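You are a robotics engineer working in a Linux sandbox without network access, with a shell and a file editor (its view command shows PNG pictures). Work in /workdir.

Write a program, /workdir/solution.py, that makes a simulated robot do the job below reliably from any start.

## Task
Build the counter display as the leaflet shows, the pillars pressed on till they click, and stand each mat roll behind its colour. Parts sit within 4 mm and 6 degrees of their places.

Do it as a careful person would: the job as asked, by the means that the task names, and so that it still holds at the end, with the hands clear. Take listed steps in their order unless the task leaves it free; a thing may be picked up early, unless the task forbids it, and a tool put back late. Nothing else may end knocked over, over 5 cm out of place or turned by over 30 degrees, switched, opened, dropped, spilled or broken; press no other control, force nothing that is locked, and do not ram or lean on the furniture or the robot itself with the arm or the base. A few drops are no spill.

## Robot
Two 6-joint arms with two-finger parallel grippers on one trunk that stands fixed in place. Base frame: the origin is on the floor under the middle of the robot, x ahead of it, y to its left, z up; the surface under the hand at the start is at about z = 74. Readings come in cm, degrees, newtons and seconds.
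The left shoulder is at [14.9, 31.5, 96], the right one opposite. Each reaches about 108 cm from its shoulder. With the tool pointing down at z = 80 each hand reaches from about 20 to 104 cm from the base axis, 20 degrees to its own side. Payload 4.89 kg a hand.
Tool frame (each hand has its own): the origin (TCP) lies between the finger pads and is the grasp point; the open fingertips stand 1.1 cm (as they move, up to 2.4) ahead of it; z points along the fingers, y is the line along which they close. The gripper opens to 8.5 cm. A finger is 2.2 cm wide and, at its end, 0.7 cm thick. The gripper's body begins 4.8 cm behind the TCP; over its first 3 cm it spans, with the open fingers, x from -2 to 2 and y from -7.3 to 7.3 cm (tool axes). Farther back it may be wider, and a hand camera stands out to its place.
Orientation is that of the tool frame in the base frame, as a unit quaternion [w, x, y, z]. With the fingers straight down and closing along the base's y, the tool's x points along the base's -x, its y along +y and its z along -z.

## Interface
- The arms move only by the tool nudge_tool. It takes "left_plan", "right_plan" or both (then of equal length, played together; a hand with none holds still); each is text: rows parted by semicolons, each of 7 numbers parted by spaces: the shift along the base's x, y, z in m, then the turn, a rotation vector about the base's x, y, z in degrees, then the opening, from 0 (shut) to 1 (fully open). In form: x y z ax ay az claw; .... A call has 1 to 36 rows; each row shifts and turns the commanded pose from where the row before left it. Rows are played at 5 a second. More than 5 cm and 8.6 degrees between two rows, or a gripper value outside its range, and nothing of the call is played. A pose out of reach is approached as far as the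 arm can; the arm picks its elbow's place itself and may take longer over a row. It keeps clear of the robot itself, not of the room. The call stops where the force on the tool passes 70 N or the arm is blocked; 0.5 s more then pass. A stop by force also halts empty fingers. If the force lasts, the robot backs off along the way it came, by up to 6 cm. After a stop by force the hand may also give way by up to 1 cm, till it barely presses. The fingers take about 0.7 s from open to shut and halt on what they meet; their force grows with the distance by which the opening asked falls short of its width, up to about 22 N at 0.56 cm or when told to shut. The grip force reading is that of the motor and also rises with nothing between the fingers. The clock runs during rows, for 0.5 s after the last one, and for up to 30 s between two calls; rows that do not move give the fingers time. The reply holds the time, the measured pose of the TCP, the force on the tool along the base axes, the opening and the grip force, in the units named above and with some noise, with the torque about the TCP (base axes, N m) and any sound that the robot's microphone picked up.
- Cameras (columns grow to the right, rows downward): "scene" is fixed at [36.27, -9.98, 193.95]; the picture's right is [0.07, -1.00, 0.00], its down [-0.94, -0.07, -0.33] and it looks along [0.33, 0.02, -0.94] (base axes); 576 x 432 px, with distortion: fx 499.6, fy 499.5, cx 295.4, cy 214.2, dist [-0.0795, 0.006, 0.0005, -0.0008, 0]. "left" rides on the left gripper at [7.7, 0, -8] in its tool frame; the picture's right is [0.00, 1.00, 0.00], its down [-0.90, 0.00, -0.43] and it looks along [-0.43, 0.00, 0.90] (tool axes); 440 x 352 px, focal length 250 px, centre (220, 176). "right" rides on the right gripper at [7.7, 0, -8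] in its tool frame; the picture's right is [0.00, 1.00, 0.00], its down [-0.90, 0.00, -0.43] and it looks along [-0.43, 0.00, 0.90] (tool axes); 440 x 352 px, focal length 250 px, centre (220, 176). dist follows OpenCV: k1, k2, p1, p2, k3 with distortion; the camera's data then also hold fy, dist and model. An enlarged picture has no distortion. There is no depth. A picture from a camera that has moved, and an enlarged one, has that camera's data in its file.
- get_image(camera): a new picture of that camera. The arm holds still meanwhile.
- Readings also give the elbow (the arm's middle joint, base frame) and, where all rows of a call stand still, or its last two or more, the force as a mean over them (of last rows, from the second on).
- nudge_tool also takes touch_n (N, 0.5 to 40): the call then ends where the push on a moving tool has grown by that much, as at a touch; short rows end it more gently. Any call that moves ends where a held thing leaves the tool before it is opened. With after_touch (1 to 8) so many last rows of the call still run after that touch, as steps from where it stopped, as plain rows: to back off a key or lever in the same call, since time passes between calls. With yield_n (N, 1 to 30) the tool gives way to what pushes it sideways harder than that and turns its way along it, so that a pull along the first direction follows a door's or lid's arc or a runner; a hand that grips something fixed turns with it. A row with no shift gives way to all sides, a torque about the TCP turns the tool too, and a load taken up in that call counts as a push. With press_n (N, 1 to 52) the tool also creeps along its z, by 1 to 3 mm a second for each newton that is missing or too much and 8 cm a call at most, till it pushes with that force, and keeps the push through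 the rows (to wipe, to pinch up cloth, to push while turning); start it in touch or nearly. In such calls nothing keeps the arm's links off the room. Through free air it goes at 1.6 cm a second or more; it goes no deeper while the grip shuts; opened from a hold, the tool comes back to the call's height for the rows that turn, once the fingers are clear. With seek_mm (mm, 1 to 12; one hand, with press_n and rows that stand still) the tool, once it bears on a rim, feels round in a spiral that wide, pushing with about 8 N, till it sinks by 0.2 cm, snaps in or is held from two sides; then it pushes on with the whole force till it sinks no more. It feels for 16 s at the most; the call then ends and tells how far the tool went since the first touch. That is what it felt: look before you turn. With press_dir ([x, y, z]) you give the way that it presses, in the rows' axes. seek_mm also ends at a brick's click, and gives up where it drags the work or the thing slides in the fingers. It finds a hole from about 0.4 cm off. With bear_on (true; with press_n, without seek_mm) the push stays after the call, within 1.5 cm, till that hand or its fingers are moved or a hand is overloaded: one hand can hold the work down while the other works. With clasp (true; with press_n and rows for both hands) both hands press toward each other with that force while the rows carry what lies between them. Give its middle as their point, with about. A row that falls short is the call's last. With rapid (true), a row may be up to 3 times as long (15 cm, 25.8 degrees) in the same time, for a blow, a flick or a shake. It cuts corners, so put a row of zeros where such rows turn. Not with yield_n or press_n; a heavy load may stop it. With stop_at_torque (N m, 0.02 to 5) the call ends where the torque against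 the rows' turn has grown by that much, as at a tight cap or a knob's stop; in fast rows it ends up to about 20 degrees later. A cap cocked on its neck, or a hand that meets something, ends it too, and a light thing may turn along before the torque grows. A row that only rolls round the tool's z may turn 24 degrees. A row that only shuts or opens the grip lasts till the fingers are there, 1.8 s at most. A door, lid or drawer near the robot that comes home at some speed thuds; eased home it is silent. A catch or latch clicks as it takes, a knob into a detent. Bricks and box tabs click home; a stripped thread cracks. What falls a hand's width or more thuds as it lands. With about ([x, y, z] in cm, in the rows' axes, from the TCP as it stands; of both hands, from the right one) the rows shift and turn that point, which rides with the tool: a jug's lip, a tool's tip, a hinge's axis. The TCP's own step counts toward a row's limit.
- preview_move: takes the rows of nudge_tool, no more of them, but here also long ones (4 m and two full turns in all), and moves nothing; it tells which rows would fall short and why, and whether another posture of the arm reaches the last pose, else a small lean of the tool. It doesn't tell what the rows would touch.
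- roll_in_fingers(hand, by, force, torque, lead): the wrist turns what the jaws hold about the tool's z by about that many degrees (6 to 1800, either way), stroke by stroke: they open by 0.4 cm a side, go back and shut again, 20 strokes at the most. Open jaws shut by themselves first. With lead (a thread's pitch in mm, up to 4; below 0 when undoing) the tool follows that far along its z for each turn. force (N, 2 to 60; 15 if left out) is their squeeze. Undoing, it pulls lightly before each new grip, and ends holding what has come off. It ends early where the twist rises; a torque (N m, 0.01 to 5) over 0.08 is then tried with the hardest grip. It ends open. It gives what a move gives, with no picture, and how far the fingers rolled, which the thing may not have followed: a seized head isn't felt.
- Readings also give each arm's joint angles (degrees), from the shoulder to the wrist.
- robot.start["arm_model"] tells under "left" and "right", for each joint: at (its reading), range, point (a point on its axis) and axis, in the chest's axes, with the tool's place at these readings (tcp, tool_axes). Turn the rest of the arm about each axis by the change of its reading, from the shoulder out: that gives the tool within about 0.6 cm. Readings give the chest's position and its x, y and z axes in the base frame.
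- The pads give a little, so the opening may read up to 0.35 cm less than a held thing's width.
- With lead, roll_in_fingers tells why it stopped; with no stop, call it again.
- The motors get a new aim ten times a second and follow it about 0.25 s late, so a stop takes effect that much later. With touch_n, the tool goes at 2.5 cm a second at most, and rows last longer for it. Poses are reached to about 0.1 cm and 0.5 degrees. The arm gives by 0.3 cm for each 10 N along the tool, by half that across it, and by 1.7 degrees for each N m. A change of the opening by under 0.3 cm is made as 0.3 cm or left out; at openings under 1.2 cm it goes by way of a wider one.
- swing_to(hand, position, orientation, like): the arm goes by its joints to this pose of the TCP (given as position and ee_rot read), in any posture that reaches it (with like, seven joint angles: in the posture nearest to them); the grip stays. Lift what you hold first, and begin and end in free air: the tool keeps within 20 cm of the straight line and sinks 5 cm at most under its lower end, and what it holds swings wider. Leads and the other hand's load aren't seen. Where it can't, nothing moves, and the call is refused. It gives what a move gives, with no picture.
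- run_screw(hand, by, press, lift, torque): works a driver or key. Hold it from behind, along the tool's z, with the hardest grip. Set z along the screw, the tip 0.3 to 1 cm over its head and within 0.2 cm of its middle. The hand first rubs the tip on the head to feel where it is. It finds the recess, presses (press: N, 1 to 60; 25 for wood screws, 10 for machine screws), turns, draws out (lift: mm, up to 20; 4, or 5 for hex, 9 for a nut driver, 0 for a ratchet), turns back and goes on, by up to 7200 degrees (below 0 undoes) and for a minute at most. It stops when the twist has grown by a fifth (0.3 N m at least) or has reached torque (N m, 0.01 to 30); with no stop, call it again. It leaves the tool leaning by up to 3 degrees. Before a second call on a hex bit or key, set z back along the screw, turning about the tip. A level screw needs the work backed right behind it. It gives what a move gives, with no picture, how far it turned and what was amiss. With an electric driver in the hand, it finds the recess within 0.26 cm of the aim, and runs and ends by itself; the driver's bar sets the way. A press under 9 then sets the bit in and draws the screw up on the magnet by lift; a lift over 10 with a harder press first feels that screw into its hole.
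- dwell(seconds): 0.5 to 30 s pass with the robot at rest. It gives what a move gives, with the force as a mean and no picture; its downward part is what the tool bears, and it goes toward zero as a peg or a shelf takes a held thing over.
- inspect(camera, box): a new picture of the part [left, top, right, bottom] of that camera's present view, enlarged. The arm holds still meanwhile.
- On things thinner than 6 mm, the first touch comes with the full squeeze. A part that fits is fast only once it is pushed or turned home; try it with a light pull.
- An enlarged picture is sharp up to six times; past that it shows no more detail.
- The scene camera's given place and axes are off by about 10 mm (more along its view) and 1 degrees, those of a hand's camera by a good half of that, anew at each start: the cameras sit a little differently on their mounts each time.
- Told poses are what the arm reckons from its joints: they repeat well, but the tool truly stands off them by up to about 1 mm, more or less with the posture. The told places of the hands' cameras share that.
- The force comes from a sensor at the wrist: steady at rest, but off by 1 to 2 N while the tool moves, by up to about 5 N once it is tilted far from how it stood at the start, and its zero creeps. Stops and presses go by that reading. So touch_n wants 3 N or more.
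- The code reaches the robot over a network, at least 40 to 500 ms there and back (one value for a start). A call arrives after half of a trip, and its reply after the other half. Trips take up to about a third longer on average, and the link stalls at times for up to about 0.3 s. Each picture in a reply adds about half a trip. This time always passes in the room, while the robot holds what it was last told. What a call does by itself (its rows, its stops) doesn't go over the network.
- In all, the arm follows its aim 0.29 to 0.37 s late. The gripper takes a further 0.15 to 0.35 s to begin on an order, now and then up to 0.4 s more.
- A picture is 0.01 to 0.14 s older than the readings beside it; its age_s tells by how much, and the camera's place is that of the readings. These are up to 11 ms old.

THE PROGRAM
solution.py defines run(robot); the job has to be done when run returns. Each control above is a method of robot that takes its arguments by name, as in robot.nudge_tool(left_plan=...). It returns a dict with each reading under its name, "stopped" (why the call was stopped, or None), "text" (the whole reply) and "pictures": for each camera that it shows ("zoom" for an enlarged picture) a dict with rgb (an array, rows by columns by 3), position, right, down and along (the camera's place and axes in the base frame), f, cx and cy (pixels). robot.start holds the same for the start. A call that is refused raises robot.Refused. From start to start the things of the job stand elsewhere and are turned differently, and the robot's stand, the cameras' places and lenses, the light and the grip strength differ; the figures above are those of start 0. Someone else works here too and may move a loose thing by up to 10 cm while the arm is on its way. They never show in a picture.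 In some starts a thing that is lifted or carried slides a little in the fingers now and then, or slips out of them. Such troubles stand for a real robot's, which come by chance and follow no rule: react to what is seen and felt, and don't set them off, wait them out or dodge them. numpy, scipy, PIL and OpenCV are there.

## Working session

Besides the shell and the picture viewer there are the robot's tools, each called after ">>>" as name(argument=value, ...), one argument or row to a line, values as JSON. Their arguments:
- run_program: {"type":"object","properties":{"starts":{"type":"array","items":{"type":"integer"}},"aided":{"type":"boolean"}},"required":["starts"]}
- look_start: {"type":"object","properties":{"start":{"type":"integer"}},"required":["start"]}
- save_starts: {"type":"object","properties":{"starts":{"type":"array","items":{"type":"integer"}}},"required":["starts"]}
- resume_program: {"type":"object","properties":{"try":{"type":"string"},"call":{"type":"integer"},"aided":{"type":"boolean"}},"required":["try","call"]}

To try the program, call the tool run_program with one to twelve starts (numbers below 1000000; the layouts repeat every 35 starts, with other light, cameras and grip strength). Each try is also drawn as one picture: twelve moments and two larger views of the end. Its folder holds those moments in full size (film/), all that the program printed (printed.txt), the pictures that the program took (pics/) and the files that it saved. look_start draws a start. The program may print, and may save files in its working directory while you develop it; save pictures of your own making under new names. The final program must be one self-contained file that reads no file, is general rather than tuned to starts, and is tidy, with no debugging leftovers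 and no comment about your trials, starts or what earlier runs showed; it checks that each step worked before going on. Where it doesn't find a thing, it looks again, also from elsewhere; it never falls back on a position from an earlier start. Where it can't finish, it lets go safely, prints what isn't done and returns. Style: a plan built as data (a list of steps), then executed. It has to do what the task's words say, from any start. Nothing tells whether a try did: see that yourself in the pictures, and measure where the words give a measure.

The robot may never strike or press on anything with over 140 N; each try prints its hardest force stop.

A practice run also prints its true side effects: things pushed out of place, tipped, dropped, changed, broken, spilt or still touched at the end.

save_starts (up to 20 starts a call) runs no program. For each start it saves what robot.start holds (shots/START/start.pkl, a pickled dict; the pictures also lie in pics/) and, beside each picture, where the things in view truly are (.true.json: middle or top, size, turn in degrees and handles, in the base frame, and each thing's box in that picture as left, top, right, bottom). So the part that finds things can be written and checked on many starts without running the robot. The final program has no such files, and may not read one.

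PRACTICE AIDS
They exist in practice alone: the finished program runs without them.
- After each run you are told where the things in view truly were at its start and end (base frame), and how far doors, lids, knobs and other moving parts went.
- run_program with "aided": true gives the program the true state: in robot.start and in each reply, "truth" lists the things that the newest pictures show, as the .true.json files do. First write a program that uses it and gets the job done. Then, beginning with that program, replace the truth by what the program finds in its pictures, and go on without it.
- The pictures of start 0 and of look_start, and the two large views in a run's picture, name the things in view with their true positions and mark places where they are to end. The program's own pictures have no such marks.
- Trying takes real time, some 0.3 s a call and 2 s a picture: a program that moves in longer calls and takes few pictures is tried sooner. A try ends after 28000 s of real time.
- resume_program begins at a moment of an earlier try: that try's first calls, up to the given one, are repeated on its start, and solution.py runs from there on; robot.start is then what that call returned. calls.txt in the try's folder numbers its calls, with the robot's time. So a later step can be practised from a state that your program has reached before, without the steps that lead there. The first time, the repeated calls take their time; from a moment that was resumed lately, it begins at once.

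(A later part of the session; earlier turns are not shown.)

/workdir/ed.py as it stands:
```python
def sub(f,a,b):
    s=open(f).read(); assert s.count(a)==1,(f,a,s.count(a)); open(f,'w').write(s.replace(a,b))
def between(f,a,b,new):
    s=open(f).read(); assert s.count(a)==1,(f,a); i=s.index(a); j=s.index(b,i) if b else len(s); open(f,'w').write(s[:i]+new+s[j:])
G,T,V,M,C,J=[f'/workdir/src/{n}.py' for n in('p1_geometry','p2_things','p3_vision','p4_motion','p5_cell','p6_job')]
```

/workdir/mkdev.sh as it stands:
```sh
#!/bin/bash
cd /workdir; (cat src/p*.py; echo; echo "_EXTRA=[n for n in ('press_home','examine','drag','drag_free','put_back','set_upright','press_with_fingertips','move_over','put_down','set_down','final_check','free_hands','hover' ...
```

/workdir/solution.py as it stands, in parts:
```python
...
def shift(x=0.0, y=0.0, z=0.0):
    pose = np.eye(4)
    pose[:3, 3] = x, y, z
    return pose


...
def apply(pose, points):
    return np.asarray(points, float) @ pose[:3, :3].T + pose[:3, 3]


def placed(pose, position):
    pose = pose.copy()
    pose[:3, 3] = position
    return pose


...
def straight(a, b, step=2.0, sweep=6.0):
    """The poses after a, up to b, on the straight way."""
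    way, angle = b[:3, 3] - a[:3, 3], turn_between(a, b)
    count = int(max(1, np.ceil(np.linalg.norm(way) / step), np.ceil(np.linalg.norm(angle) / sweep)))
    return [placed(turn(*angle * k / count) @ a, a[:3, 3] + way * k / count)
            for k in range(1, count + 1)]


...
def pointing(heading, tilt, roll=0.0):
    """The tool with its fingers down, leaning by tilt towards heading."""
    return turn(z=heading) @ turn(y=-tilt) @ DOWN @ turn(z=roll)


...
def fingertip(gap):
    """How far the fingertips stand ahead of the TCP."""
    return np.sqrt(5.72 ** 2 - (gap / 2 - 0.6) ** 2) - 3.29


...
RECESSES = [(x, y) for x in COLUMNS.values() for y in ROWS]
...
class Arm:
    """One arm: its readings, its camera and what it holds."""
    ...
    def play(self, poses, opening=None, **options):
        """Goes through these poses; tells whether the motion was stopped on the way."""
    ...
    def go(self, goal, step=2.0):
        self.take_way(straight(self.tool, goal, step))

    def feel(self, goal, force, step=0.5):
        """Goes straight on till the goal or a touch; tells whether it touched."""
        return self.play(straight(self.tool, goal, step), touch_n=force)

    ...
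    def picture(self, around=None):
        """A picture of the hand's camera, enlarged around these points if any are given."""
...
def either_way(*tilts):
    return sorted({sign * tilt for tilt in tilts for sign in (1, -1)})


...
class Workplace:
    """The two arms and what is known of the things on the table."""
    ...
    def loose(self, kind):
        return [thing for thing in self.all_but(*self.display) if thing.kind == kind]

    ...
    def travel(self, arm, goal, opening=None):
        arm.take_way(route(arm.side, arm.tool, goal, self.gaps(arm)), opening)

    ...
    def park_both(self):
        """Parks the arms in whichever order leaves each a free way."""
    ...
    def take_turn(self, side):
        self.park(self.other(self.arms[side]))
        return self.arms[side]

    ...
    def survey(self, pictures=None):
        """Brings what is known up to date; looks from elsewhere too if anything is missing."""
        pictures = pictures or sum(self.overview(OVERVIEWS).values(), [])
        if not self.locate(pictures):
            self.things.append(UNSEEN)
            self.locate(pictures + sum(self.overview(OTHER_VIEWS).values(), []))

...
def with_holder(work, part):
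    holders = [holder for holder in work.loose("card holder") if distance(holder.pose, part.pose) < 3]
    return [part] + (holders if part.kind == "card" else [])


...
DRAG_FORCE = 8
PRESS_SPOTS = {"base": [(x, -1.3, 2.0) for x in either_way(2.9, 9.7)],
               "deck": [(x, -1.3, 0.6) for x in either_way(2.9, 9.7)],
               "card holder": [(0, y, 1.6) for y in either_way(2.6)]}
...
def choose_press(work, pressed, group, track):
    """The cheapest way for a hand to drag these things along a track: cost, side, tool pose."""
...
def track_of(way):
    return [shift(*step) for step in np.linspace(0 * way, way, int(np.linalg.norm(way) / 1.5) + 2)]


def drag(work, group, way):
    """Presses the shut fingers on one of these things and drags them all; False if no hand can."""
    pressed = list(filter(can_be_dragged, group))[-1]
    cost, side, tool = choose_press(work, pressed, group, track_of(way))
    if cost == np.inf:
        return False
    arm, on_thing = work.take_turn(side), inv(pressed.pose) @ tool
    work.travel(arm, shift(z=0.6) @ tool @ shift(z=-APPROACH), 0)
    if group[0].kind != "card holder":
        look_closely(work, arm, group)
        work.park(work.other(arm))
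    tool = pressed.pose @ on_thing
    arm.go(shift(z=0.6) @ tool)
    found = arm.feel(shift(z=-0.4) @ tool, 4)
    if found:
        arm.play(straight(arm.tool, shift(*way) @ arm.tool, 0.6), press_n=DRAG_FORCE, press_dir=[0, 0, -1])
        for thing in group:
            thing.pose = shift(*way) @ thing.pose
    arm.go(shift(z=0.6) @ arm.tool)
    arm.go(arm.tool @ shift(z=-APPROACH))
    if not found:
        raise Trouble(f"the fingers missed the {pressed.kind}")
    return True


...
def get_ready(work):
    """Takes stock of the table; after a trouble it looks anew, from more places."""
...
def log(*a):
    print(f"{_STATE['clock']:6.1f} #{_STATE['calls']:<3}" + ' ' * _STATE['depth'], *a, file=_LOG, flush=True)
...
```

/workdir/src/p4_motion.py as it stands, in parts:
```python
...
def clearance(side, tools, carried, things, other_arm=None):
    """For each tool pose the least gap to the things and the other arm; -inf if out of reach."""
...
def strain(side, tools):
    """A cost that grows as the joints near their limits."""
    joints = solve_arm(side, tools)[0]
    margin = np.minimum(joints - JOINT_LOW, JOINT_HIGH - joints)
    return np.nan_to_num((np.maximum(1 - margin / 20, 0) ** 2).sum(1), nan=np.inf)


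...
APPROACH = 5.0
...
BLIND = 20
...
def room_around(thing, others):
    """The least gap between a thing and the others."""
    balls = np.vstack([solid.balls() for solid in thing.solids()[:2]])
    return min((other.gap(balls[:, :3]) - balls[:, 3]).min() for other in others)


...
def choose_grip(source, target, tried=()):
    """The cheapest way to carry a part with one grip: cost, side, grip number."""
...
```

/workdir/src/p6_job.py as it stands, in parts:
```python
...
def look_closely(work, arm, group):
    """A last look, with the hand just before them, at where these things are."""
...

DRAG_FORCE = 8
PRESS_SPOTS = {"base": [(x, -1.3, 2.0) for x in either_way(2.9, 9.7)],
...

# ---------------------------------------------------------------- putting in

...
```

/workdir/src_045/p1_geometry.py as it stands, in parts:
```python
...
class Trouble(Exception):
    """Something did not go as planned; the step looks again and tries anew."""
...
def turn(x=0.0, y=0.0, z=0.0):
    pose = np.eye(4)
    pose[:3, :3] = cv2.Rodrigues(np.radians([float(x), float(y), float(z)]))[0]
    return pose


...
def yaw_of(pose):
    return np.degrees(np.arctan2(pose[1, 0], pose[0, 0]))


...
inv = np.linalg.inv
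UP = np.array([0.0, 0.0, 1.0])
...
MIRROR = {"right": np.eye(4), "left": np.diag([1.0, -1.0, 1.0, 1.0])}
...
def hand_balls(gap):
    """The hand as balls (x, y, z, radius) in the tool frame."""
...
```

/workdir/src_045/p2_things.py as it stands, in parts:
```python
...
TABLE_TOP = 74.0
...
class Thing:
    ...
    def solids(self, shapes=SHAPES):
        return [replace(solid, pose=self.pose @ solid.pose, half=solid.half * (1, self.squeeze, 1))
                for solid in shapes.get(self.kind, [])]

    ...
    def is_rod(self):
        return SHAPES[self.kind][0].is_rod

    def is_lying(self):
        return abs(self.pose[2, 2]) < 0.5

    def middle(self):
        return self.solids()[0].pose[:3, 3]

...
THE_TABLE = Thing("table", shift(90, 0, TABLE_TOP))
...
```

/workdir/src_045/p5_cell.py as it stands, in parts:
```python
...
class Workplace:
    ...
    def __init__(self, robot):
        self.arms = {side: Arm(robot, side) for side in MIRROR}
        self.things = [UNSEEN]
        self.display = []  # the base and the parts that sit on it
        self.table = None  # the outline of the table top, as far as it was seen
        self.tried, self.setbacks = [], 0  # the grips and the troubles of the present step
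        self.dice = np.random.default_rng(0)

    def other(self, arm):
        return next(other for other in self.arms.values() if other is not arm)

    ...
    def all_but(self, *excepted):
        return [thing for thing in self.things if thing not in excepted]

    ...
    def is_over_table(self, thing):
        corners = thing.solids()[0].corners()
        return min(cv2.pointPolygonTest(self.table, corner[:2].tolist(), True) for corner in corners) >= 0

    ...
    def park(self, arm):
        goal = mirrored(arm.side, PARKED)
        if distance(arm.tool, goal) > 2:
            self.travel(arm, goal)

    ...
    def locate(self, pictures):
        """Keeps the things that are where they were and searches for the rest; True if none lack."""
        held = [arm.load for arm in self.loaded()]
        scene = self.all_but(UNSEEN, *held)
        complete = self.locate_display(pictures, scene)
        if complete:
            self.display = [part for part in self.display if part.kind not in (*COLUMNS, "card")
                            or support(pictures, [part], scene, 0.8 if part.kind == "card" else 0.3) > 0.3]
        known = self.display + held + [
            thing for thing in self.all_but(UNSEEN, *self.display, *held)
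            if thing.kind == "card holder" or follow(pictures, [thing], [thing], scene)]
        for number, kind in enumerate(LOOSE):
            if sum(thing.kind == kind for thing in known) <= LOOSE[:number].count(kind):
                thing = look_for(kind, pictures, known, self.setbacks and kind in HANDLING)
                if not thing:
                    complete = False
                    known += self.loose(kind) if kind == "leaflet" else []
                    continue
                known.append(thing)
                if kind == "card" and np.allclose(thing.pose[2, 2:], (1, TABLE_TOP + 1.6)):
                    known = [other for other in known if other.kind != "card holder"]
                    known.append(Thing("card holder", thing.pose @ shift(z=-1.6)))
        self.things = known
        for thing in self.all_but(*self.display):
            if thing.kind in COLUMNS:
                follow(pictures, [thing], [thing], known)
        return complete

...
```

>>> run_program(
  starts=[29,33],
  aided=true,
)

```text
start 29: the program ran to its end; ended at 324 s after 100 calls; force stops 0; side effects: none; picture: runs/047_start29/film.png
truly, at the start (base frame, cm): display base middle [87.7, 11.2, 75.5], turned 1.0 degrees; mat roll middle [86.7, 33.7, 82.1], turned 47.0 degrees; mat roll middle [79.8, 29.3, 82.1], turned 97.0 degrees; header card middle [109.2, 33.9, 83.1], turned -105.0 degrees; mat roll middle [82.4, 40.6, 82.1], turned -103.0 degrees; mat roll middle [85.4, 28.0, 82.1], turned 147.0 degrees; hole deck middle [94.9, -24.7, 75.3], turned 175.0 degrees; mat roll middle [88.1, 39.3, 82.1], turned -53.0 degrees; mat roll middle [81.1, 35.0, 82.1], turned -3.0 degrees; pillar middle [79.6, -6.8, 75.0], turned 172.0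 degrees; pillar middle [76.1, -14.1, 75.0], turned 154.0 degrees; pillar middle [78.7, -21.0, 77.5], turned -128.0 degrees; pillar middle [77.2, -27.7, 77.5], turned -114.0 degrees
truly, at the end (base frame, cm): display base middle [87.7, 11.2, 75.5], turned 1.0 degrees; mat roll middle [86.7, 33.7, 82.1], turned 47.0 degrees; mat roll middle [79.8, 29.3, 82.1], turned 97.0 degrees; header card middle [103.5, 34.0, 83.1], turned -106.0 degrees; mat roll middle [82.4, 40.6, 82.1], turned -103.0 degrees; mat roll middle [85.4, 28.0, 82.1], turned 147.0 degrees; hole deck middle [95.0, -30.5, 75.3], turned 176.0 degrees; mat roll middle [88.1, 39.3, 82.1], turned -53.0 degrees; mat roll middle [81.1, 35.0, 82.1], turned -3.0 degrees; pillar middle [79.6, -6.8, 75.0], turned 172.0 degrees; pillar middle [76.1, -14.1, 75.0], turned 154.0 degrees; pillar middle [78.7, -21.0, 77.5], turned -128.0 degrees; pillar middle [77.2, -27.7, 77.5], turned -114.0 degrees

start 33: the program ran to its end; ended at 281 s after 91 calls; force stops 0; side effects: none; picture: runs/047_start33/film.png
truly, at the start (base frame, cm): display base middle [83.8, -6.7, 75.5], turned -180.0 degrees; mat roll middle [79.1, 17.3, 82.1], turned 57.0 degrees; mat roll middle [73.0, 11.8, 82.1], turned 107.0 degrees; header card middle [95.6, 24.6, 83.1], turned -86.0 degrees; mat roll middle [73.6, 23.4, 82.1], turned -93.0 degrees; mat roll middle [78.8, 11.5, 82.1], turned 157.0 degrees; hole deck middle [93.4, -36.3, 75.3], turned -89.0 degrees; mat roll middle [79.4, 23.1, 82.1], turned -43.0 degrees; mat roll middle [73.3, 17.6, 82.1], turned 7.0 degrees; pillar middle [75.6, -19.5, 75.0], turned 7.0 degrees; pillar middle [68.9, -18.2, 77.5], turned -118.0 degrees; pillar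 middle [79.0, -36.2, 77.5], turned -80.0 degrees; pillar middle [74.4, -29.3, 75.0], turned -13.0 degrees; roll holder middle [76.2, 17.5, 75.6], turned -93.0 degrees
truly, at the end (base frame, cm): display base middle [83.8, -6.7, 75.5], turned -180.0 degrees; mat roll middle [79.1, 17.3, 82.1], turned 57.0 degrees; mat roll middle [73.0, 11.8, 82.1], turned 107.0 degrees; header card middle [95.6, 24.6, 83.1], turned -86.0 degrees; mat roll middle [73.6, 23.4, 82.1], turned -93.0 degrees; mat roll middle [78.8, 11.5, 82.1], turned 157.0 degrees; hole deck middle [93.4, -42.2, 75.3], turned -89.0 degrees; mat roll middle [79.4, 23.1, 82.1], turned -43.0 degrees; mat roll middle [73.3, 17.6, 82.1], turned 7.0 degrees; pillar middle [75.6, -19.5, 75.0], turned 7.0 degrees; pillar middle [68.9, -18.2, 77.5], turned -118.0 degrees; pillar middle [79.0, -36.2, 77.5], turned -80.0 degrees; pillar middle [74.4, -29.3, 75.0], turned -13.0 degrees
```

```bash
cd /workdir && cut -c1-200 runs/047_start29/log.txt | grep -v LOCATE; cut -c1-200 runs/047_start33/log.txt| grep -v LOCATE | tail -32
```

```text
  76.4 #32      display base [87.7, 11.2, 75.5] 1.0 0
  76.4 #32      header card [109.2, 33.9, 83.1] -105.0 0
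  76.4 #32      hole deck [94.9, -24.7, 75.3] 175.0 0
  76.4 #32      roll holder [83.9, 34.3, 75.6] -103.0 0
  76.4 #32      card holder [109.2, 33.9, 75.7] -105.0 0
  76.4 #32      leaflet [122.9, -7.6, 87.3] -93.0 0
 125.2 #36   settle card True pic 14 moved [.15 .12 0] sup 0.62 err [.11 .05 0] yaw -0.7 tilt 0.0/0
 135.4 #39   . l 4    p [106.19, 35.8, 77.86] F [0.0, -1.2, -0.4] gap 0.0
 141.1 #42  drag -> True
 141.1 #42  DRAG card True
 182.1 #56      display base [87.7, 11.2, 75.5] 1.0 0
 182.1 #56      header card [103.5, 34.0, 83.1] -106.0 0
 182.1 #56      hole deck [94.9, -24.7, 75.3] 175.0 0
 182.1 #56      roll holder [83.9, 34.3, 75.6] -103.0 0
 182.1 #56      card holder [103.5, 34.0, 75.7] -105.0 0
 200.3 #59   settle deck True pic 21 moved [.04 -.09 0] sup 0.90 err [-.01 -.05 0] yaw 0.1 tilt 0.0/0
 203.7 #61   . r 4    p [92.11, -23.27, 77.0] F [0.2, 0.0, 1.0] gap 0.0
 209.4 #64  drag -> True
 209.4 #64  DRAG deck True
 249.5 #78      display base [87.7, 11.2, 75.5] 1.0 0
 249.5 #78      header card [103.5, 34.0, 83.1] -106.0 0
 249.5 #78      hole deck [95.0, -30.5, 75.3] 176.0 0
 249.5 #78      roll holder [83.9, 34.3, 75.6] -103.0 0
 249.5 #78      card holder [103.5, 34.0, 75.7] -105.0 0
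 260.3 #80   settle base True pic 28 moved [.07 -.02 0] sup 0.87 err [.03 -.02 0] yaw 0.4 tilt 0.0/0
 263.7 #82   . l 4    p [85.06, 9.99, 78.6] F [0.4, -1.1, 1.2] gap 0.0
 269.7 #85  drag -> True
 269.7 #85  DRAG base True
 310.8 #99      display base [87.7, 11.2, 75.5] 1.0 0
 310.8 #99      header card [103.5, 34.0, 83.1] -106.0 0
 310.8 #99      hole deck [95.0, -30.5, 75.3] 176.0 0
 310.8 #99      roll holder [83.9, 34.3, 75.6] -103.0 0
 310.8 #99      card holder [103.5, 34.0, 75.7] -105.0 0
 324.1 #100 FINAL card 24.38/0 deck 43.08/0 pill 13.13/90 pill 19.99/90 pill 26.43/0 pill 33.08/0 roll 12.81/0 roll 14.16/0 roll 18.33/0 roll 19.72/0 roll 23.91/0 roll 25.32/0
 324.1 #100 END real 181s cpu 67s pics 35
  74.1 #32      header card [95.6, 24.6, 83.1] -86.0 0
  74.1 #32      hole deck [93.4, -36.3, 75.3] -89.0 0
  74.1 #32      roll holder [76.2, 17.5, 75.6] -93.0 0
  74.1 #32      card holder [95.6, 24.6, 75.7] -86.0 0
  74.1 #32      leaflet [117.2, -13.5, 87.3] -89.0 0
  74.1 #32  drag -> False
  74.1 #32  DRAG card False
 136.2 #46      display base [83.8, -6.7, 75.5] -180.0 0
 136.2 #46      header card [95.6, 24.6, 83.1] -86.0 0
 136.2 #46      hole deck [93.4, -36.3, 75.3] -89.0 0
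 136.2 #46      roll holder [76.2, 17.5, 75.6] -93.0 0
 136.2 #46      card holder [95.6, 24.6, 75.7] -86.0 0
 153.6 #49   settle deck True pic 20 moved [-.03 -.08 0] sup 0.93 err [-.02 -.06 0] yaw 0.4 tilt 0.0/0
 156.6 #51   . r 4    p [92.02, -33.49, 76.98] F [0.5, 0.4, 1.0] gap 0.0
 162.1 #54  drag -> True
 162.1 #54  DRAG deck True
 200.2 #68      display base [83.8, -6.7, 75.5] -180.0 0
 200.2 #68      header card [95.6, 24.6, 83.1] -86.0 0
 200.2 #68      hole deck [93.4, -42.2, 75.3] -89.0 0
 200.2 #68      roll holder [76.2, 17.5, 75.6] -93.0 0
 200.2 #68      card holder [95.6, 24.6, 75.7] -86.0 0
 219.0 #71   settle base True pic 27 moved [.20 -.04 0] sup 0.95 err [.21 -.07 0] yaw 0.3 tilt 0.0/0
 222.2 #73   . r 4    p [81.07, -5.47, 78.39] F [0.3, 0.5, 0.8] gap 0.0
 228.1 #76  drag -> True
 228.1 #76  DRAG base True
 267.8 #90      display base [83.8, -6.7, 75.5] -180.0 0
 267.8 #90      header card [95.6, 24.6, 83.1] -86.0 0
 267.8 #90      hole deck [93.4, -42.2, 75.3] -89.0 0
 267.8 #90      roll holder [76.2, 17.5, 75.6] -93.0 0
 267.8 #90      card holder [95.6, 24.6, 75.7] -86.0 0
 280.8 #91  FINAL card 29.04/0 deck 37.64/0 pill 17.53/90 pill 24.54/0 pill 7.62/0 pill 8.72/90 roll 14.04/0 roll 15.16/0 roll 19.84/0 roll 20.65/0 roll 25.65/0 roll 26.28/0
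 280.8 #91  END real 155s cpu 58s pics 34
```

```bash
cd /workdir && cat > exp1.py <<'E'

def _truth(arm):
    for x in arm.picture().truth:
        if x['name'] in ('display base', 'hole deck'): log('   ', x['name'], x['centre'], x['yaw'], x['tilt'])
def _go(arm, way, **o):
    rep = {}; _c = arm.call
    def c(control, **a):
        rep.update(_c(control, **a)); return rep
    arm.call = c; arm.play(straight(arm.tool, shift(*way) @ arm.tool, .3), **o); del arm.call
    log('  drag', o.get('press_n'), arm.tool[:3, 3], 'F', rep[arm.side + '_wrist_force'], rep['stopped'])
def _run(robot):
    work = Workplace(robot); get_ready(work)
    base = work.display[0]; way = np.array([7., 0, 0])
    cost, side, tool = choose_press(work, base, work.display, track_of(way))
    arm = work.take_turn(side); work.travel(arm, shift(z=4) @ tool, 0); _truth(arm)
    arm.feel(shift(z=-.4) @ tool, 4)
    for n in (8, 8, 15, 15, 25, 25):
        _go(arm, (1, 0, 0), press_n=n, press_dir=[0, 0, -1]); _truth(arm)
    arm.go(shift(z=4) @ arm.tool); _truth(arm)
    work.survey()
    # the fingertips in a recess
    spot = apply(base.pose, (0, -4.2, 1.45))
    tool = shift(*spot) @ pointing(0, 10) @ shift(-1.1, 0, -fingertip(0))
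    arm = work.take_turn('right'); work.travel(arm, shift(z=4) @ tool, 0); _truth(arm)
    log('touch', arm.feel(tool, 4))
    for n in range(8):
        _go(arm, (0, -.7, 0), touch_n=25); _truth(arm)
    arm.go(shift(z=4) @ arm.tool); _truth(arm)
    work.park_both()
E
./mkdev.sh && cat exp1.py >> solution.py && python3 -m py_compile solution.py
```

```text
(no output)
```

>>> run_program(
  starts=[29],
  aided=true,
)

```text
start 29: the program ran to its end; ended at 188 s after 65 calls; force stops 0; side effects: none; picture: runs/048_start29/film.png
truly, at the start (base frame, cm): display base middle [87.7, 11.2, 75.5], turned 1.0 degrees; mat roll middle [86.7, 33.7, 82.1], turned 47.0 degrees; mat roll middle [79.8, 29.3, 82.1], turned 97.0 degrees; header card middle [109.2, 33.9, 83.1], turned -105.0 degrees; mat roll middle [82.4, 40.6, 82.1], turned -103.0 degrees; mat roll middle [85.4, 28.0, 82.1], turned 147.0 degrees; hole deck middle [94.9, -24.7, 75.3], turned 175.0 degrees; mat roll middle [88.1, 39.3, 82.1], turned -53.0 degrees; mat roll middle [81.1, 35.0, 82.1], turned -3.0 degrees; pillar middle [79.6, -6.8, 75.0], turned 172.0 degrees; pillar middle [76.1, -14.1, 75.0], turned 154.0 degrees; pillar middle [78.7, -21.0, 77.5], turned -128.0 degrees; pillar middle [77.2, -27.7, 77.5], turned -114.0 degrees
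truly, at the end (base frame, cm): display base middle [87.7, 11.2, 75.5], turned 1.0 degrees; mat roll middle [86.7, 33.7, 82.1], turned 47.0 degrees; mat roll middle [79.8, 29.3, 82.1], turned 97.0 degrees; header card middle [109.2, 33.9, 83.1], turned -105.0 degrees; mat roll middle [82.4, 40.6, 82.1], turned -103.0 degrees; mat roll middle [85.4, 28.0, 82.1], turned 147.0 degrees; hole deck middle [94.9, -24.7, 75.3], turned 175.0 degrees; mat roll middle [88.1, 39.3, 82.1], turned -53.0 degrees; mat roll middle [81.1, 35.0, 82.1], turned -3.0 degrees; pillar middle [79.6, -6.8, 75.0], turned 172.0 degrees; pillar middle [76.1, -14.1, 75.0], turned 154.0 degrees; pillar middle [78.7, -21.0, 77.5], turned -128.0 degrees; pillar middle [77.2, -27.7, 77.5], turned -114.0 degrees
File "solution.py", line 2072, in g
    try: r = f(*a, **k)
             ~^^^^^^^^^
  File "solution.py", line 1259, in travel
    arm.take_way(route(arm.side, arm.tool, goal, self.gaps(arm)), opening)
                 ~~~~~^^^^^^^^^^^^^^^^^^^^^^^^^^^^^^^^^^^^^^^^^^
  File "solution.py", line 1034, in route
    raise Trouble("the pose is out of reach")
<run_path>.Trouble: the pose is out of reach
```

```bash
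cd /workdir && cut -c1-200 runs/048_start29/log.txt | grep -v LOCATE | head -24; sed -i "s/pointing(0, 10) @ shift(-1.1, 0, -fingertip(0))/pointing(-20, 10) @ shift(-1.1, 0, -fingertip(0))/; s/arm = work.take_turn('right')/arm = work.take_turn('left')/" exp1.py; ./mkdev.sh && cat exp1.py >> solution.py
```

```text
 116.2 #35      display base [87.7, 11.2, 75.5] 1.0 0
 116.2 #35      hole deck [94.9, -24.7, 75.3] 175.0 0
 119.4 #36  . l 4    p [84.95, 10.05, 78.63] F [0.9, -0.7, 0.5] gap 0.0
 121.0 #37    drag 8 [85.81 9.96 78.59] F [-5.0, -0.9, 8.3] None
 121.0 #38      display base [87.7, 11.2, 75.5] 1.0 0
 121.0 #38      hole deck [94.9, -24.7, 75.3] 175.0 0
 122.9 #39    drag 8 [86.86 9.97 78.59] F [-3.6, -1.8, 6.6] None
 122.9 #40      display base [87.7, 11.2, 75.5] 1.0 0
 122.9 #40      hole deck [94.9, -24.7, 75.3] 175.0 0
 124.8 #41    drag 15 [87.74 9.91 78.59] F [-9.2, -1.7, 15.6] None
 124.8 #42      display base [87.7, 11.2, 75.5] 1.0 0
 124.8 #42      hole deck [94.9, -24.7, 75.3] 175.0 0
 126.7 #43    drag 15 [88.75 9.87 78.59] F [-9.1, -1.5, 15.3] None
 126.7 #44      display base [87.7, 11.2, 75.5] 1.0 0
 126.7 #44      hole deck [94.9, -24.7, 75.3] 175.0 0
 128.6 #45    drag 25 [89.61 9.82 78.60] F [-15.9, -1.6, 27.2] None
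 128.6 #46      display base [87.7, 11.2, 75.5] 1.0 0
 128.6 #46      hole deck [94.9, -24.7, 75.3] 175.0 0
 130.5 #47    drag 25 [90.64 9.77 78.60] F [-13.3, -1.9, 24.0] None
 130.5 #48      display base [87.7, 11.2, 75.5] 1.0 0
 130.5 #48      hole deck [94.9, -24.7, 75.3] 175.0 0
 132.2 #50      display base [87.7, 11.2, 75.5] 1.0 0
 132.2 #50      hole deck [94.9, -24.7, 75.3] 175.0 0
 187.4 #65   !! travel Trouble the pose is out of reach
```

```bash
cd /workdir && cat > e61.py <<'E'
from ed import *
sub(J,'''PRESS_SPOTS = {"base": [(x, -1.3, 2.0) for x in either_way(2.9, 9.7)],
               "deck": [(x, -1.3, 0.6) for x in either_way(2.9, 9.7)],''','''# Where the fingertips go down. The base holds to the table, so there they hook into a recess.
PRESS_SPOTS = {"base": [(x, y, 2.0) for x, y in RECESSES],
               "deck": [(x, -1.3, 0.6) for x in either_way(2.9, 9.7)],''')
sub(J,'shift(z=-0.4) @ tool, 4)\n    if found','shift(z=-1.2) @ tool, 4)\n    if found')
E
python3 e61.py; cat > exp1.py <<'E'

_play = Arm.play
def _pl(s, poses, opening=None, **o):
    if 'press_n' in o and len(poses) > 3:
        n = len(poses) // 4 + 1; r = False
        for k in range(0, len(poses), n):
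            rows = [placed(p, [*p[:2, 3], s.tool[2, 3]]) for p in poses[k:k + n]]
            rep = {}
            _c = s.call
            def c(control, **a):
                rep.update(_c(control, **a)); return rep
            s.call = c; r = _play(s, rows, opening, **o); del s.call
            log('  drag', s.tool[:3, 3], f'tilt {np.degrees(np.arccos(-s.tool[2, 2])):.0f}', 'F', rep[s.side + '_wrist_force'], rep['stopped'])
        return r
    return _play(s, poses, opening, **o)
Arm.play = _pl
DRAG_FORCE = 12
def _truth(work):
    for x in {(x['name'], tuple(x['centre'])): x for p in _PICS[-6:] for x in p.truth}.values():
        if x['name'] in ('display base', 'hole deck', 'card holder'): log('   ', x['name'], x['centre'], x['yaw'], x['tilt'])
def _run(robot):
    work = Workplace(robot); get_ready(work); _truth(work)
    for kind, way in (('card', (-5, 0, 0)), ('deck', (0, -6, 0)), ('base', (9, 0, 0)), ('base', (-10, 0, 0))):
        try:
            group = work.display if kind == 'base' else with_holder(work, work.loose(kind)[0])
            log('DRAG', kind, drag(work, group, np.array(way, float)))
        except Trouble as t: log('trouble', t)
        work.survey(); _truth(work)
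    work.park_both()
E
./mkdev.sh && cat exp1.py >> solution.py && python3 -m py_compile solution.py
```

```text
(no output)
```

>>> run_program(
  starts=[29,30],
  aided=true,
)

```text
start 29: the program ran to its end; ended at 400 s after 132 calls; force stops 0; side effects: none; picture: runs/049_start29/film.png
truly, at the start (base frame, cm): display base middle [87.7, 11.2, 75.5], turned 1.0 degrees; mat roll middle [86.7, 33.7, 82.1], turned 47.0 degrees; mat roll middle [79.8, 29.3, 82.1], turned 97.0 degrees; header card middle [109.2, 33.9, 83.1], turned -105.0 degrees; mat roll middle [82.4, 40.6, 82.1], turned -103.0 degrees; mat roll middle [85.4, 28.0, 82.1], turned 147.0 degrees; hole deck middle [94.9, -24.7, 75.3], turned 175.0 degrees; mat roll middle [88.1, 39.3, 82.1], turned -53.0 degrees; mat roll middle [81.1, 35.0, 82.1], turned -3.0 degrees; pillar middle [79.6, -6.8, 75.0], turned 172.0 degrees; pillar middle [76.1, -14.1, 75.0], turned 154.0 degrees; pillar middle [78.7, -21.0, 77.5], turned -128.0 degrees; pillar middle [77.2, -27.7, 77.5], turned -114.0 degrees
truly, at the end (base frame, cm): display base middle [87.0, 11.1, 75.5], turned 2.0 degrees; mat roll middle [86.7, 33.7, 82.1], turned 47.0 degrees; mat roll middle [79.8, 29.3, 82.1], turned 97.0 degrees; header card middle [103.7, 34.2, 83.1], turned -105.0 degrees; mat roll middle [82.4, 40.6, 82.1], turned -103.0 degrees; mat roll middle [85.4, 28.0, 82.1], turned 147.0 degrees; hole deck middle [94.9, -30.6, 75.3], turned 179.0 degrees; mat roll middle [88.1, 39.3, 82.1], turned -53.0 degrees; mat roll middle [81.1, 35.0, 82.1], turned -3.0 degrees; pillar middle [79.6, -6.8, 75.0], turned 172.0 degrees; pillar middle [76.1, -14.1, 75.0], turned 154.0 degrees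; pillar middle [78.7, -21.0, 77.5], turned -128.0 degrees; pillar middle [77.2, -27.7, 77.5], turned -114.0 degrees

start 30: the program ran to its end; ended at 389 s after 120 calls; force stops 0; side effects: none; picture: runs/049_start30/film.png
truly, at the start (base frame, cm): display base middle [83.6, 4.6, 75.5], turned -90.0 degrees; mat roll middle [79.3, 33.0, 82.1], turned 27.0 degrees; mat roll middle [71.3, 31.3, 82.1], turned 77.0 degrees; header card middle [104.5, 31.7, 83.1], turned -87.0 degrees; mat roll middle [77.5, 41.0, 82.1], turned -123.0 degrees; mat roll middle [76.2, 28.1, 82.1], turned 127.0 degrees; hole deck middle [89.8, -25.5, 75.3], turned 15.0 degrees; mat roll middle [82.4, 37.9, 82.1], turned -73.0 degrees; mat roll middle [74.4, 36.1, 82.1], turned -23.0 degrees; pillar middle [70.3, -7.1, 75.0], turned -85.0 degrees; pillar middle [73.0, -14.6, 77.5], turned -120.0 degrees; pillar middle [68.5, -16.4, 77.5], turned -77.0 degrees; pillar middle [69.4, -31.4, 77.5], turned -59.0 degrees
truly, at the end (base frame, cm): display base middle [83.0, 4.4, 75.5], turned -95.0 degrees; mat roll middle [79.3, 33.0, 82.1], turned 27.0 degrees; mat roll middle [71.3, 31.3, 82.1], turned 77.0 degrees; header card middle [104.5, 31.7, 83.1], turned -87.0 degrees; mat roll middle [77.5, 41.0, 82.1], turned -123.0 degrees; mat roll middle [76.2, 28.1, 82.1], turned 127.0 degrees; hole deck middle [89.7, -31.5, 75.3], turned 17.0 degrees; mat roll middle [82.4, 37.9, 82.1], turned -73.0 degrees; mat roll middle [74.4, 36.1, 82.1], turned -23.0 degrees; pillar middle [70.3, -7.1, 75.0], turned -85.0 degrees; pillar middle [73.0, -14.6, 77.5], turned -120.0 degrees; pillar middle [68.5, -16.4, 77.5], turned -77.0 degrees; pillar middle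 [69.4, -31.4, 77.5], turned -59.0 degrees
```

```bash
cd /workdir && for s in 29 30; do cut -c1-160 runs/049_start$s/log.txt | grep -E "drag|DRAG|base \[|!!|trouble|settle"; done
```

```text
  76.4 #32      display base [87.7, 11.2, 75.5] 1.0 0
 121.8 #36   settle card True pic 14 moved [.16 .12 0] sup 0.62 err [.13 .05 0] yaw -0.7 tilt 0.0/0
 133.3 #40     drag [104.72 35.91 77.81] tilt 56 F [5.7, -1.2, 13.6] None
 134.8 #41     drag [102.81 35.84 77.84] tilt 55 F [5.9, -0.7, 11.4] None
 136.2 #42     drag [101.19 35.86 77.86] tilt 55 F [5.6, -1.4, 12.4] None
 139.0 #44  drag -> True
 139.0 #44  DRAG card True
 180.4 #58      display base [87.7, 11.2, 75.5] 1.0 0
 200.6 #61   settle deck True pic 21 moved [.08 -.01 0] sup 0.90 err [-.02 .03 0] yaw 0.1 tilt 0.0/0
 205.4 #64     drag [92.18 -24.90 76.99] tilt 0 F [0.4, 3.0, 11.0] None
 206.8 #65     drag [92.19 -26.81 77] tilt 0 F [1.2, 2.9, 11.7] None
 208.2 #66     drag [92.14 -28.52 76.99] tilt 0 F [-0.5, 4.0, 11.1] None
 209.2 #67     drag [92.14 -29.26 76.99] tilt 0 F [1.1, 3.8, 10.8] None
 212.1 #69  drag -> True
 212.1 #69  DRAG deck True
 253.3 #83      display base [87.7, 11.2, 75.5] 1.0 0
 265.5 #85   settle base True pic 28 moved [-.04 .06 0] sup 0.70 err [-.08 .08 0] yaw 0.2 tilt 0.0/0
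 271.0 #88     drag [90.09 12.70 77.86] tilt 20 F [-6.1, 0.5, 11.8] None
 272.6 #89     drag [92.37 12.74 77.89] tilt 20 F [-11.5, -0.4, 13.6] None
 274.2 #90     drag [95.14 12.79 77.88] tilt 20 F [-4.3, -0.1, 10.5] None
 275.6 #91     drag [96.63 12.73 77.90] tilt 20 F [-6.7, -0.8, 12.1] None
 278.5 #93  drag -> True
 278.5 #93  DRAG base True
 320.0 #107     display base [96.4, 11.2, 75.5] 1.0 0
 332.0 #109  settle base True pic 35 moved [.02 .04 0] sup 0.71 err [-.11 -.01 0] yaw 0.1 tilt 0.0/0
 337.6 #112    drag [93.89 12.71 77.82] tilt 21 F [10.6, -1.5, 9.7] None
 339.5 #113    drag [90.61 12.62 77.83] tilt 20 F [11.4, -0.5, 12.2] None
 341.3 #114    drag [87.64 12.63 77.83] tilt 20 F [11.9, -0.8, 12.3] None
 342.5 #115    drag [86.44 12.64 77.85] tilt 20 F [12.0, -1.7, 12.7] None
 345.3 #117 drag -> True
 345.3 #117 DRAG base True
 387.1 #131     display base [87.0, 11.1, 75.5] 2.0 0
  84.2 #32      display base [83.6, 4.6, 75.5] -90.0 0
  84.2 #32  drag -> False
  84.2 #32  DRAG card False
 150.8 #46      display base [83.6, 4.6, 75.5] -90.0 0
 171.2 #49   settle deck True pic 20 moved [.03 .01 0] sup 0.95 err [.03 .02 0] yaw -0.0 tilt 0.0/0
 177.2 #52     drag [87.57 -29.12 76.99] tilt 0 F [-0.8, 4.8, 13.1] None
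 178.7 #53     drag [87.46 -31.07 77] tilt 0 F [1.6, 3.9, 12.4] None
 180.3 #54     drag [87.39 -32.80 76.99] tilt 0 F [-0.2, 4.3, 12.6] None
 181.6 #55     drag [87.47 -33.55 76.99] tilt 0 F [0.2, 4.8, 12.5] None
 184.7 #57  drag -> True
 184.7 #57  DRAG deck True
 228.2 #71      display base [83.6, 4.6, 75.5] -90.0 0
 240.8 #73   settle base True pic 27 moved [.09 .03 0] sup 0.86 err [.11 .05 0] yaw -0.5 tilt 0.0/0
 247.2 #76     drag [87.61 4.38 77.93] tilt 20 F [-8.9, -1.3, 11.1] None
 249.1 #77     drag [90.30 4.48 77.97] tilt 20 F [-8.7, -1.3, 11.3] None
 251.0 #78     drag [92.63 4.54 78.01] tilt 20 F [-9.1, -1.0, 12.3] None
 252.6 #79     drag [94.44 4.59 77.98] tilt 19 F [-10.5, 2.0, 13.5] None
 255.8 #81  drag -> True
 255.8 #81  DRAG base True
 300.7 #95      display base [92.2, 4.6, 75.5] -93.0 0
 313.9 #97   settle base True pic 34 moved [.12 .03 0] sup 0.86 err [.11 .05 0] yaw 0.3 tilt 0.0/0
 320.6 #100    drag [91.55 4.47 77.83] tilt 21 F [10.2, -1.1, 12.7] None
 322.7 #101    drag [88.17 4.45 77.85] tilt 20 F [10.9, -1.0, 12.3] None
 324.7 #102    drag [85.30 4.42 77.82] tilt 20 F [9.6, -1.4, 10.5] None
 326.2 #103    drag [84.09 4.43 77.83] tilt 20 F [11.0, -1.0, 12.9] None
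 329.5 #105 drag -> True
 329.5 #105 DRAG base True
 374.3 #119     display base [83.0, 4.4, 75.5] -95.0 0
```

```bash
cd /workdir && cat > e62.py <<'E'
from ed import *
between(J,'DRAG_FORCE = 8','# ---------------------------------------------------------------- putting in','''# Where the fingertips go down. The base clings to the table, so there they hook into a recess.
PRESS_SPOTS = {"base": [(x, y, 2.0) for x, y in RECESSES],
               "deck": [(x, -1.3, 0.6) for x in either_way(2.9, 9.7)],
               "card holder": [(0, y, 1.6) for y in either_way(2.6)]}
HOVER = shift(z=0.6)


def can_be_dragged(thing):
    return thing.is_lying() if thing.is_rod() else thing.kind in PRESS_SPOTS


def pressing_poses(thing):
    """Tool poses with the lowest edge of the shut fingertips on top of a thing."""
    if thing.is_rod():
        spots, yaw = [thing.middle() + thing.solids()[0].half[0] * UP], yaw_of(thing.pose @ turn(y=-90))
    else:
        spots, yaw = apply(thing.pose, PRESS_SPOTS[thing.kind]), yaw_of(thing.pose)
    leans = [pointing(yaw + heading, tilt) @ shift(-1.1 * np.sign(tilt), 0, -fingertip(0))
             for tilt in either_way(0, 20, 35, 45, 55) for heading in range(0, 360, 45)]
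    return np.array([shift(*spot) @ lean for spot in spots for lean in leans])


def track(way):
    return [shift(*step) for step in np.linspace(0 * way, way, int(np.linalg.norm(way) / 1.5) + 2)]


def choose_press(work, pressed, group, way):
    """The cheapest way for a hand to drag these things so far: cost, side, tool pose."""
    tools, hand, others = pressing_poses(pressed), hand_balls(0), work.all_but(*group) + [THE_TABLE]
    near = [HOVER @ tools @ shift(z=-back) for back in (0, APPROACH / 2, APPROACH)]
    swept = [step @ poses for step in track(way) for poses in (tools, near[-1])]
    choices = []
    for side in MIRROR:
        own = clearance(side, near, hand, group).reshape(-1, len(tools)).min(0)
        gaps = clearance(side, swept, hand, others).reshape(-1, len(tools)).min(0)
        costs = strain(side, swept).reshape(-1, len(tools)).max(0) + 3 * tools[:, 2, 2]
        costs += 0.1 * np.linalg.norm(tools[:, :2, 3] - pressed.pose[:2, 3], axis=1)
        costs[(own < 0.3) | (gaps < 0.15)] = np.inf
        choices.append((costs.min(), side, tools[costs.argmin()]))
    return min(choices, key=lambda choice: choice[0])


def drag(work, group, way):
    """Presses the shut fingers on one of these things and drags them all; False if no hand can."""
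    pressed = list(filter(can_be_dragged, group))[-1]
    cost, side, tool = choose_press(work, pressed, group, way)
    if cost == np.inf:
        return False
    arm, on_thing = work.take_turn(side), inv(pressed.pose) @ tool
    work.travel(arm, HOVER @ tool @ shift(z=-APPROACH), 0)
    if group[0].kind != "card holder":
        look_closely(work, arm, group)
        work.park(work.other(arm))
    arm.go(HOVER @ pressed.pose @ on_thing)
    touched = arm.feel(shift(z=-1.8) @ arm.tool, 4)
    if touched:
        if pressed.kind == "card holder" and work.holder_home is None:
            work.holder_home = pressed.pose[:3, 3]
        arm.play(straight(arm.tool, shift(*way) @ arm.tool, 0.6),
                 press_n=5 if pressed.is_rod() else 12, press_dir=[0, 0, -1])
        for thing in group:
            thing.pose = shift(*way) @ thing.pose
    arm.go(shift(z=1.8) @ arm.tool)
    arm.go(arm.tool @ shift(z=-APPROACH / 2))
    if not touched:
        raise Trouble(f"the fingers missed the {pressed.kind}")
    return True


def is_free(work, group, way):
    """Whether these things can go so far along the table without meeting others."""
    for thing in group:
        places = [replace(thing, pose=step @ thing.pose) for step in track(way)]
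        rooms = [room_around(place, work.all_but(*group)) for place in places]
        if min(rooms) < min(rooms[0] - 0.5, 1.0) or not work.is_over_table(places[-1]):
            return False
    return True


def drag_free(work, group, stance, partner=None):
    """Drags things, and this stance with them, the shortest way to where a grip serves for it."""
    def serves(way):
        moved = stance.moved(group, shift(*way))
        return choose_grip(moved, partner or moved)[0] < BLIND

    if group[0].is_rod():
        directions = [sign * group[0].pose[:3, 2] * (1, 1, 0) for sign in (1, -1)]
    else:
        directions = [apply(turn(z=aside), (-1, 0, 0)) for aside in (0, 30, -30, 60, -60)]
    for length, direction in product(range(4, 25, 2), directions):
        way = length * direction
        if is_free(work, group, way) and serves(way) and serves(way - 1.5 * direction):
            if drag(work, group, way):
                return work.survey()
    raise Trouble(f"no grip serves for the {stance.part.kind}")


def put_holder_back(work):
    """The card's holder, if it was dragged nearer, goes back to where it stood."""
    for holder in work.loose("card holder") * (work.holder_home is not None):
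        way = work.holder_home - holder.pose[:3, 3]
        group = [card for card in work.loose("card") if holder in with_holder(work, card)] + [holder]
        if np.linalg.norm(way) > 1.5 and not any(drag(work, group, share * way) for share in (1, 0.8, 0.6)):
            raise Trouble("the card's holder is not back in its place")


''')
sub(C,'''        self.table = None  # the outline of the table top, as far as it was seen
''','''        self.table = None  # the outline of the table top, as far as it was seen
        self.holder_home = None  # where the card's holder stood before it was dragged
''')
sub(C,'''                known.append(thing)
                if kind == "card" and np.allclose(thing.pose[2, 2:], (1, TABLE_TOP + 1.6)):
                    known = [other for other in known if other.kind != "card holder"]
                    known.append(Thing("card holder", thing.pose @ shift(z=-1.6)))
        self.things = known
''','''                known.append(thing)
                if kind == "card":
                    known = with_card_holder(known, thing)
        self.things = known
''' if False else '''                known.append(thing)
                if kind == "card" and np.allclose(thing.pose[2, 2:], (1, TABLE_TOP + 1.6)):
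                    known = [other for other in known if other.kind != "card holder"]
                    known.append(Thing("card holder", thing.pose @ shift(z=-1.6)))
        self.things = known
''')
E
python3 e62.py; grep -n "with_holder" src/*.py
```

```text
src/p6_job.py:8:def with_holder(work, part):
src/p6_job.py:67:    hold, group = handling.grips[number][1], with_holder(work, part)
src/p6_job.py:259:        group = [card for card in work.loose("card") if holder in with_holder(work, card)] + [holder]
src/p6_job.py:535:    group, partner = with_holder(work, source.part), target if step.kind == "card" else None
```

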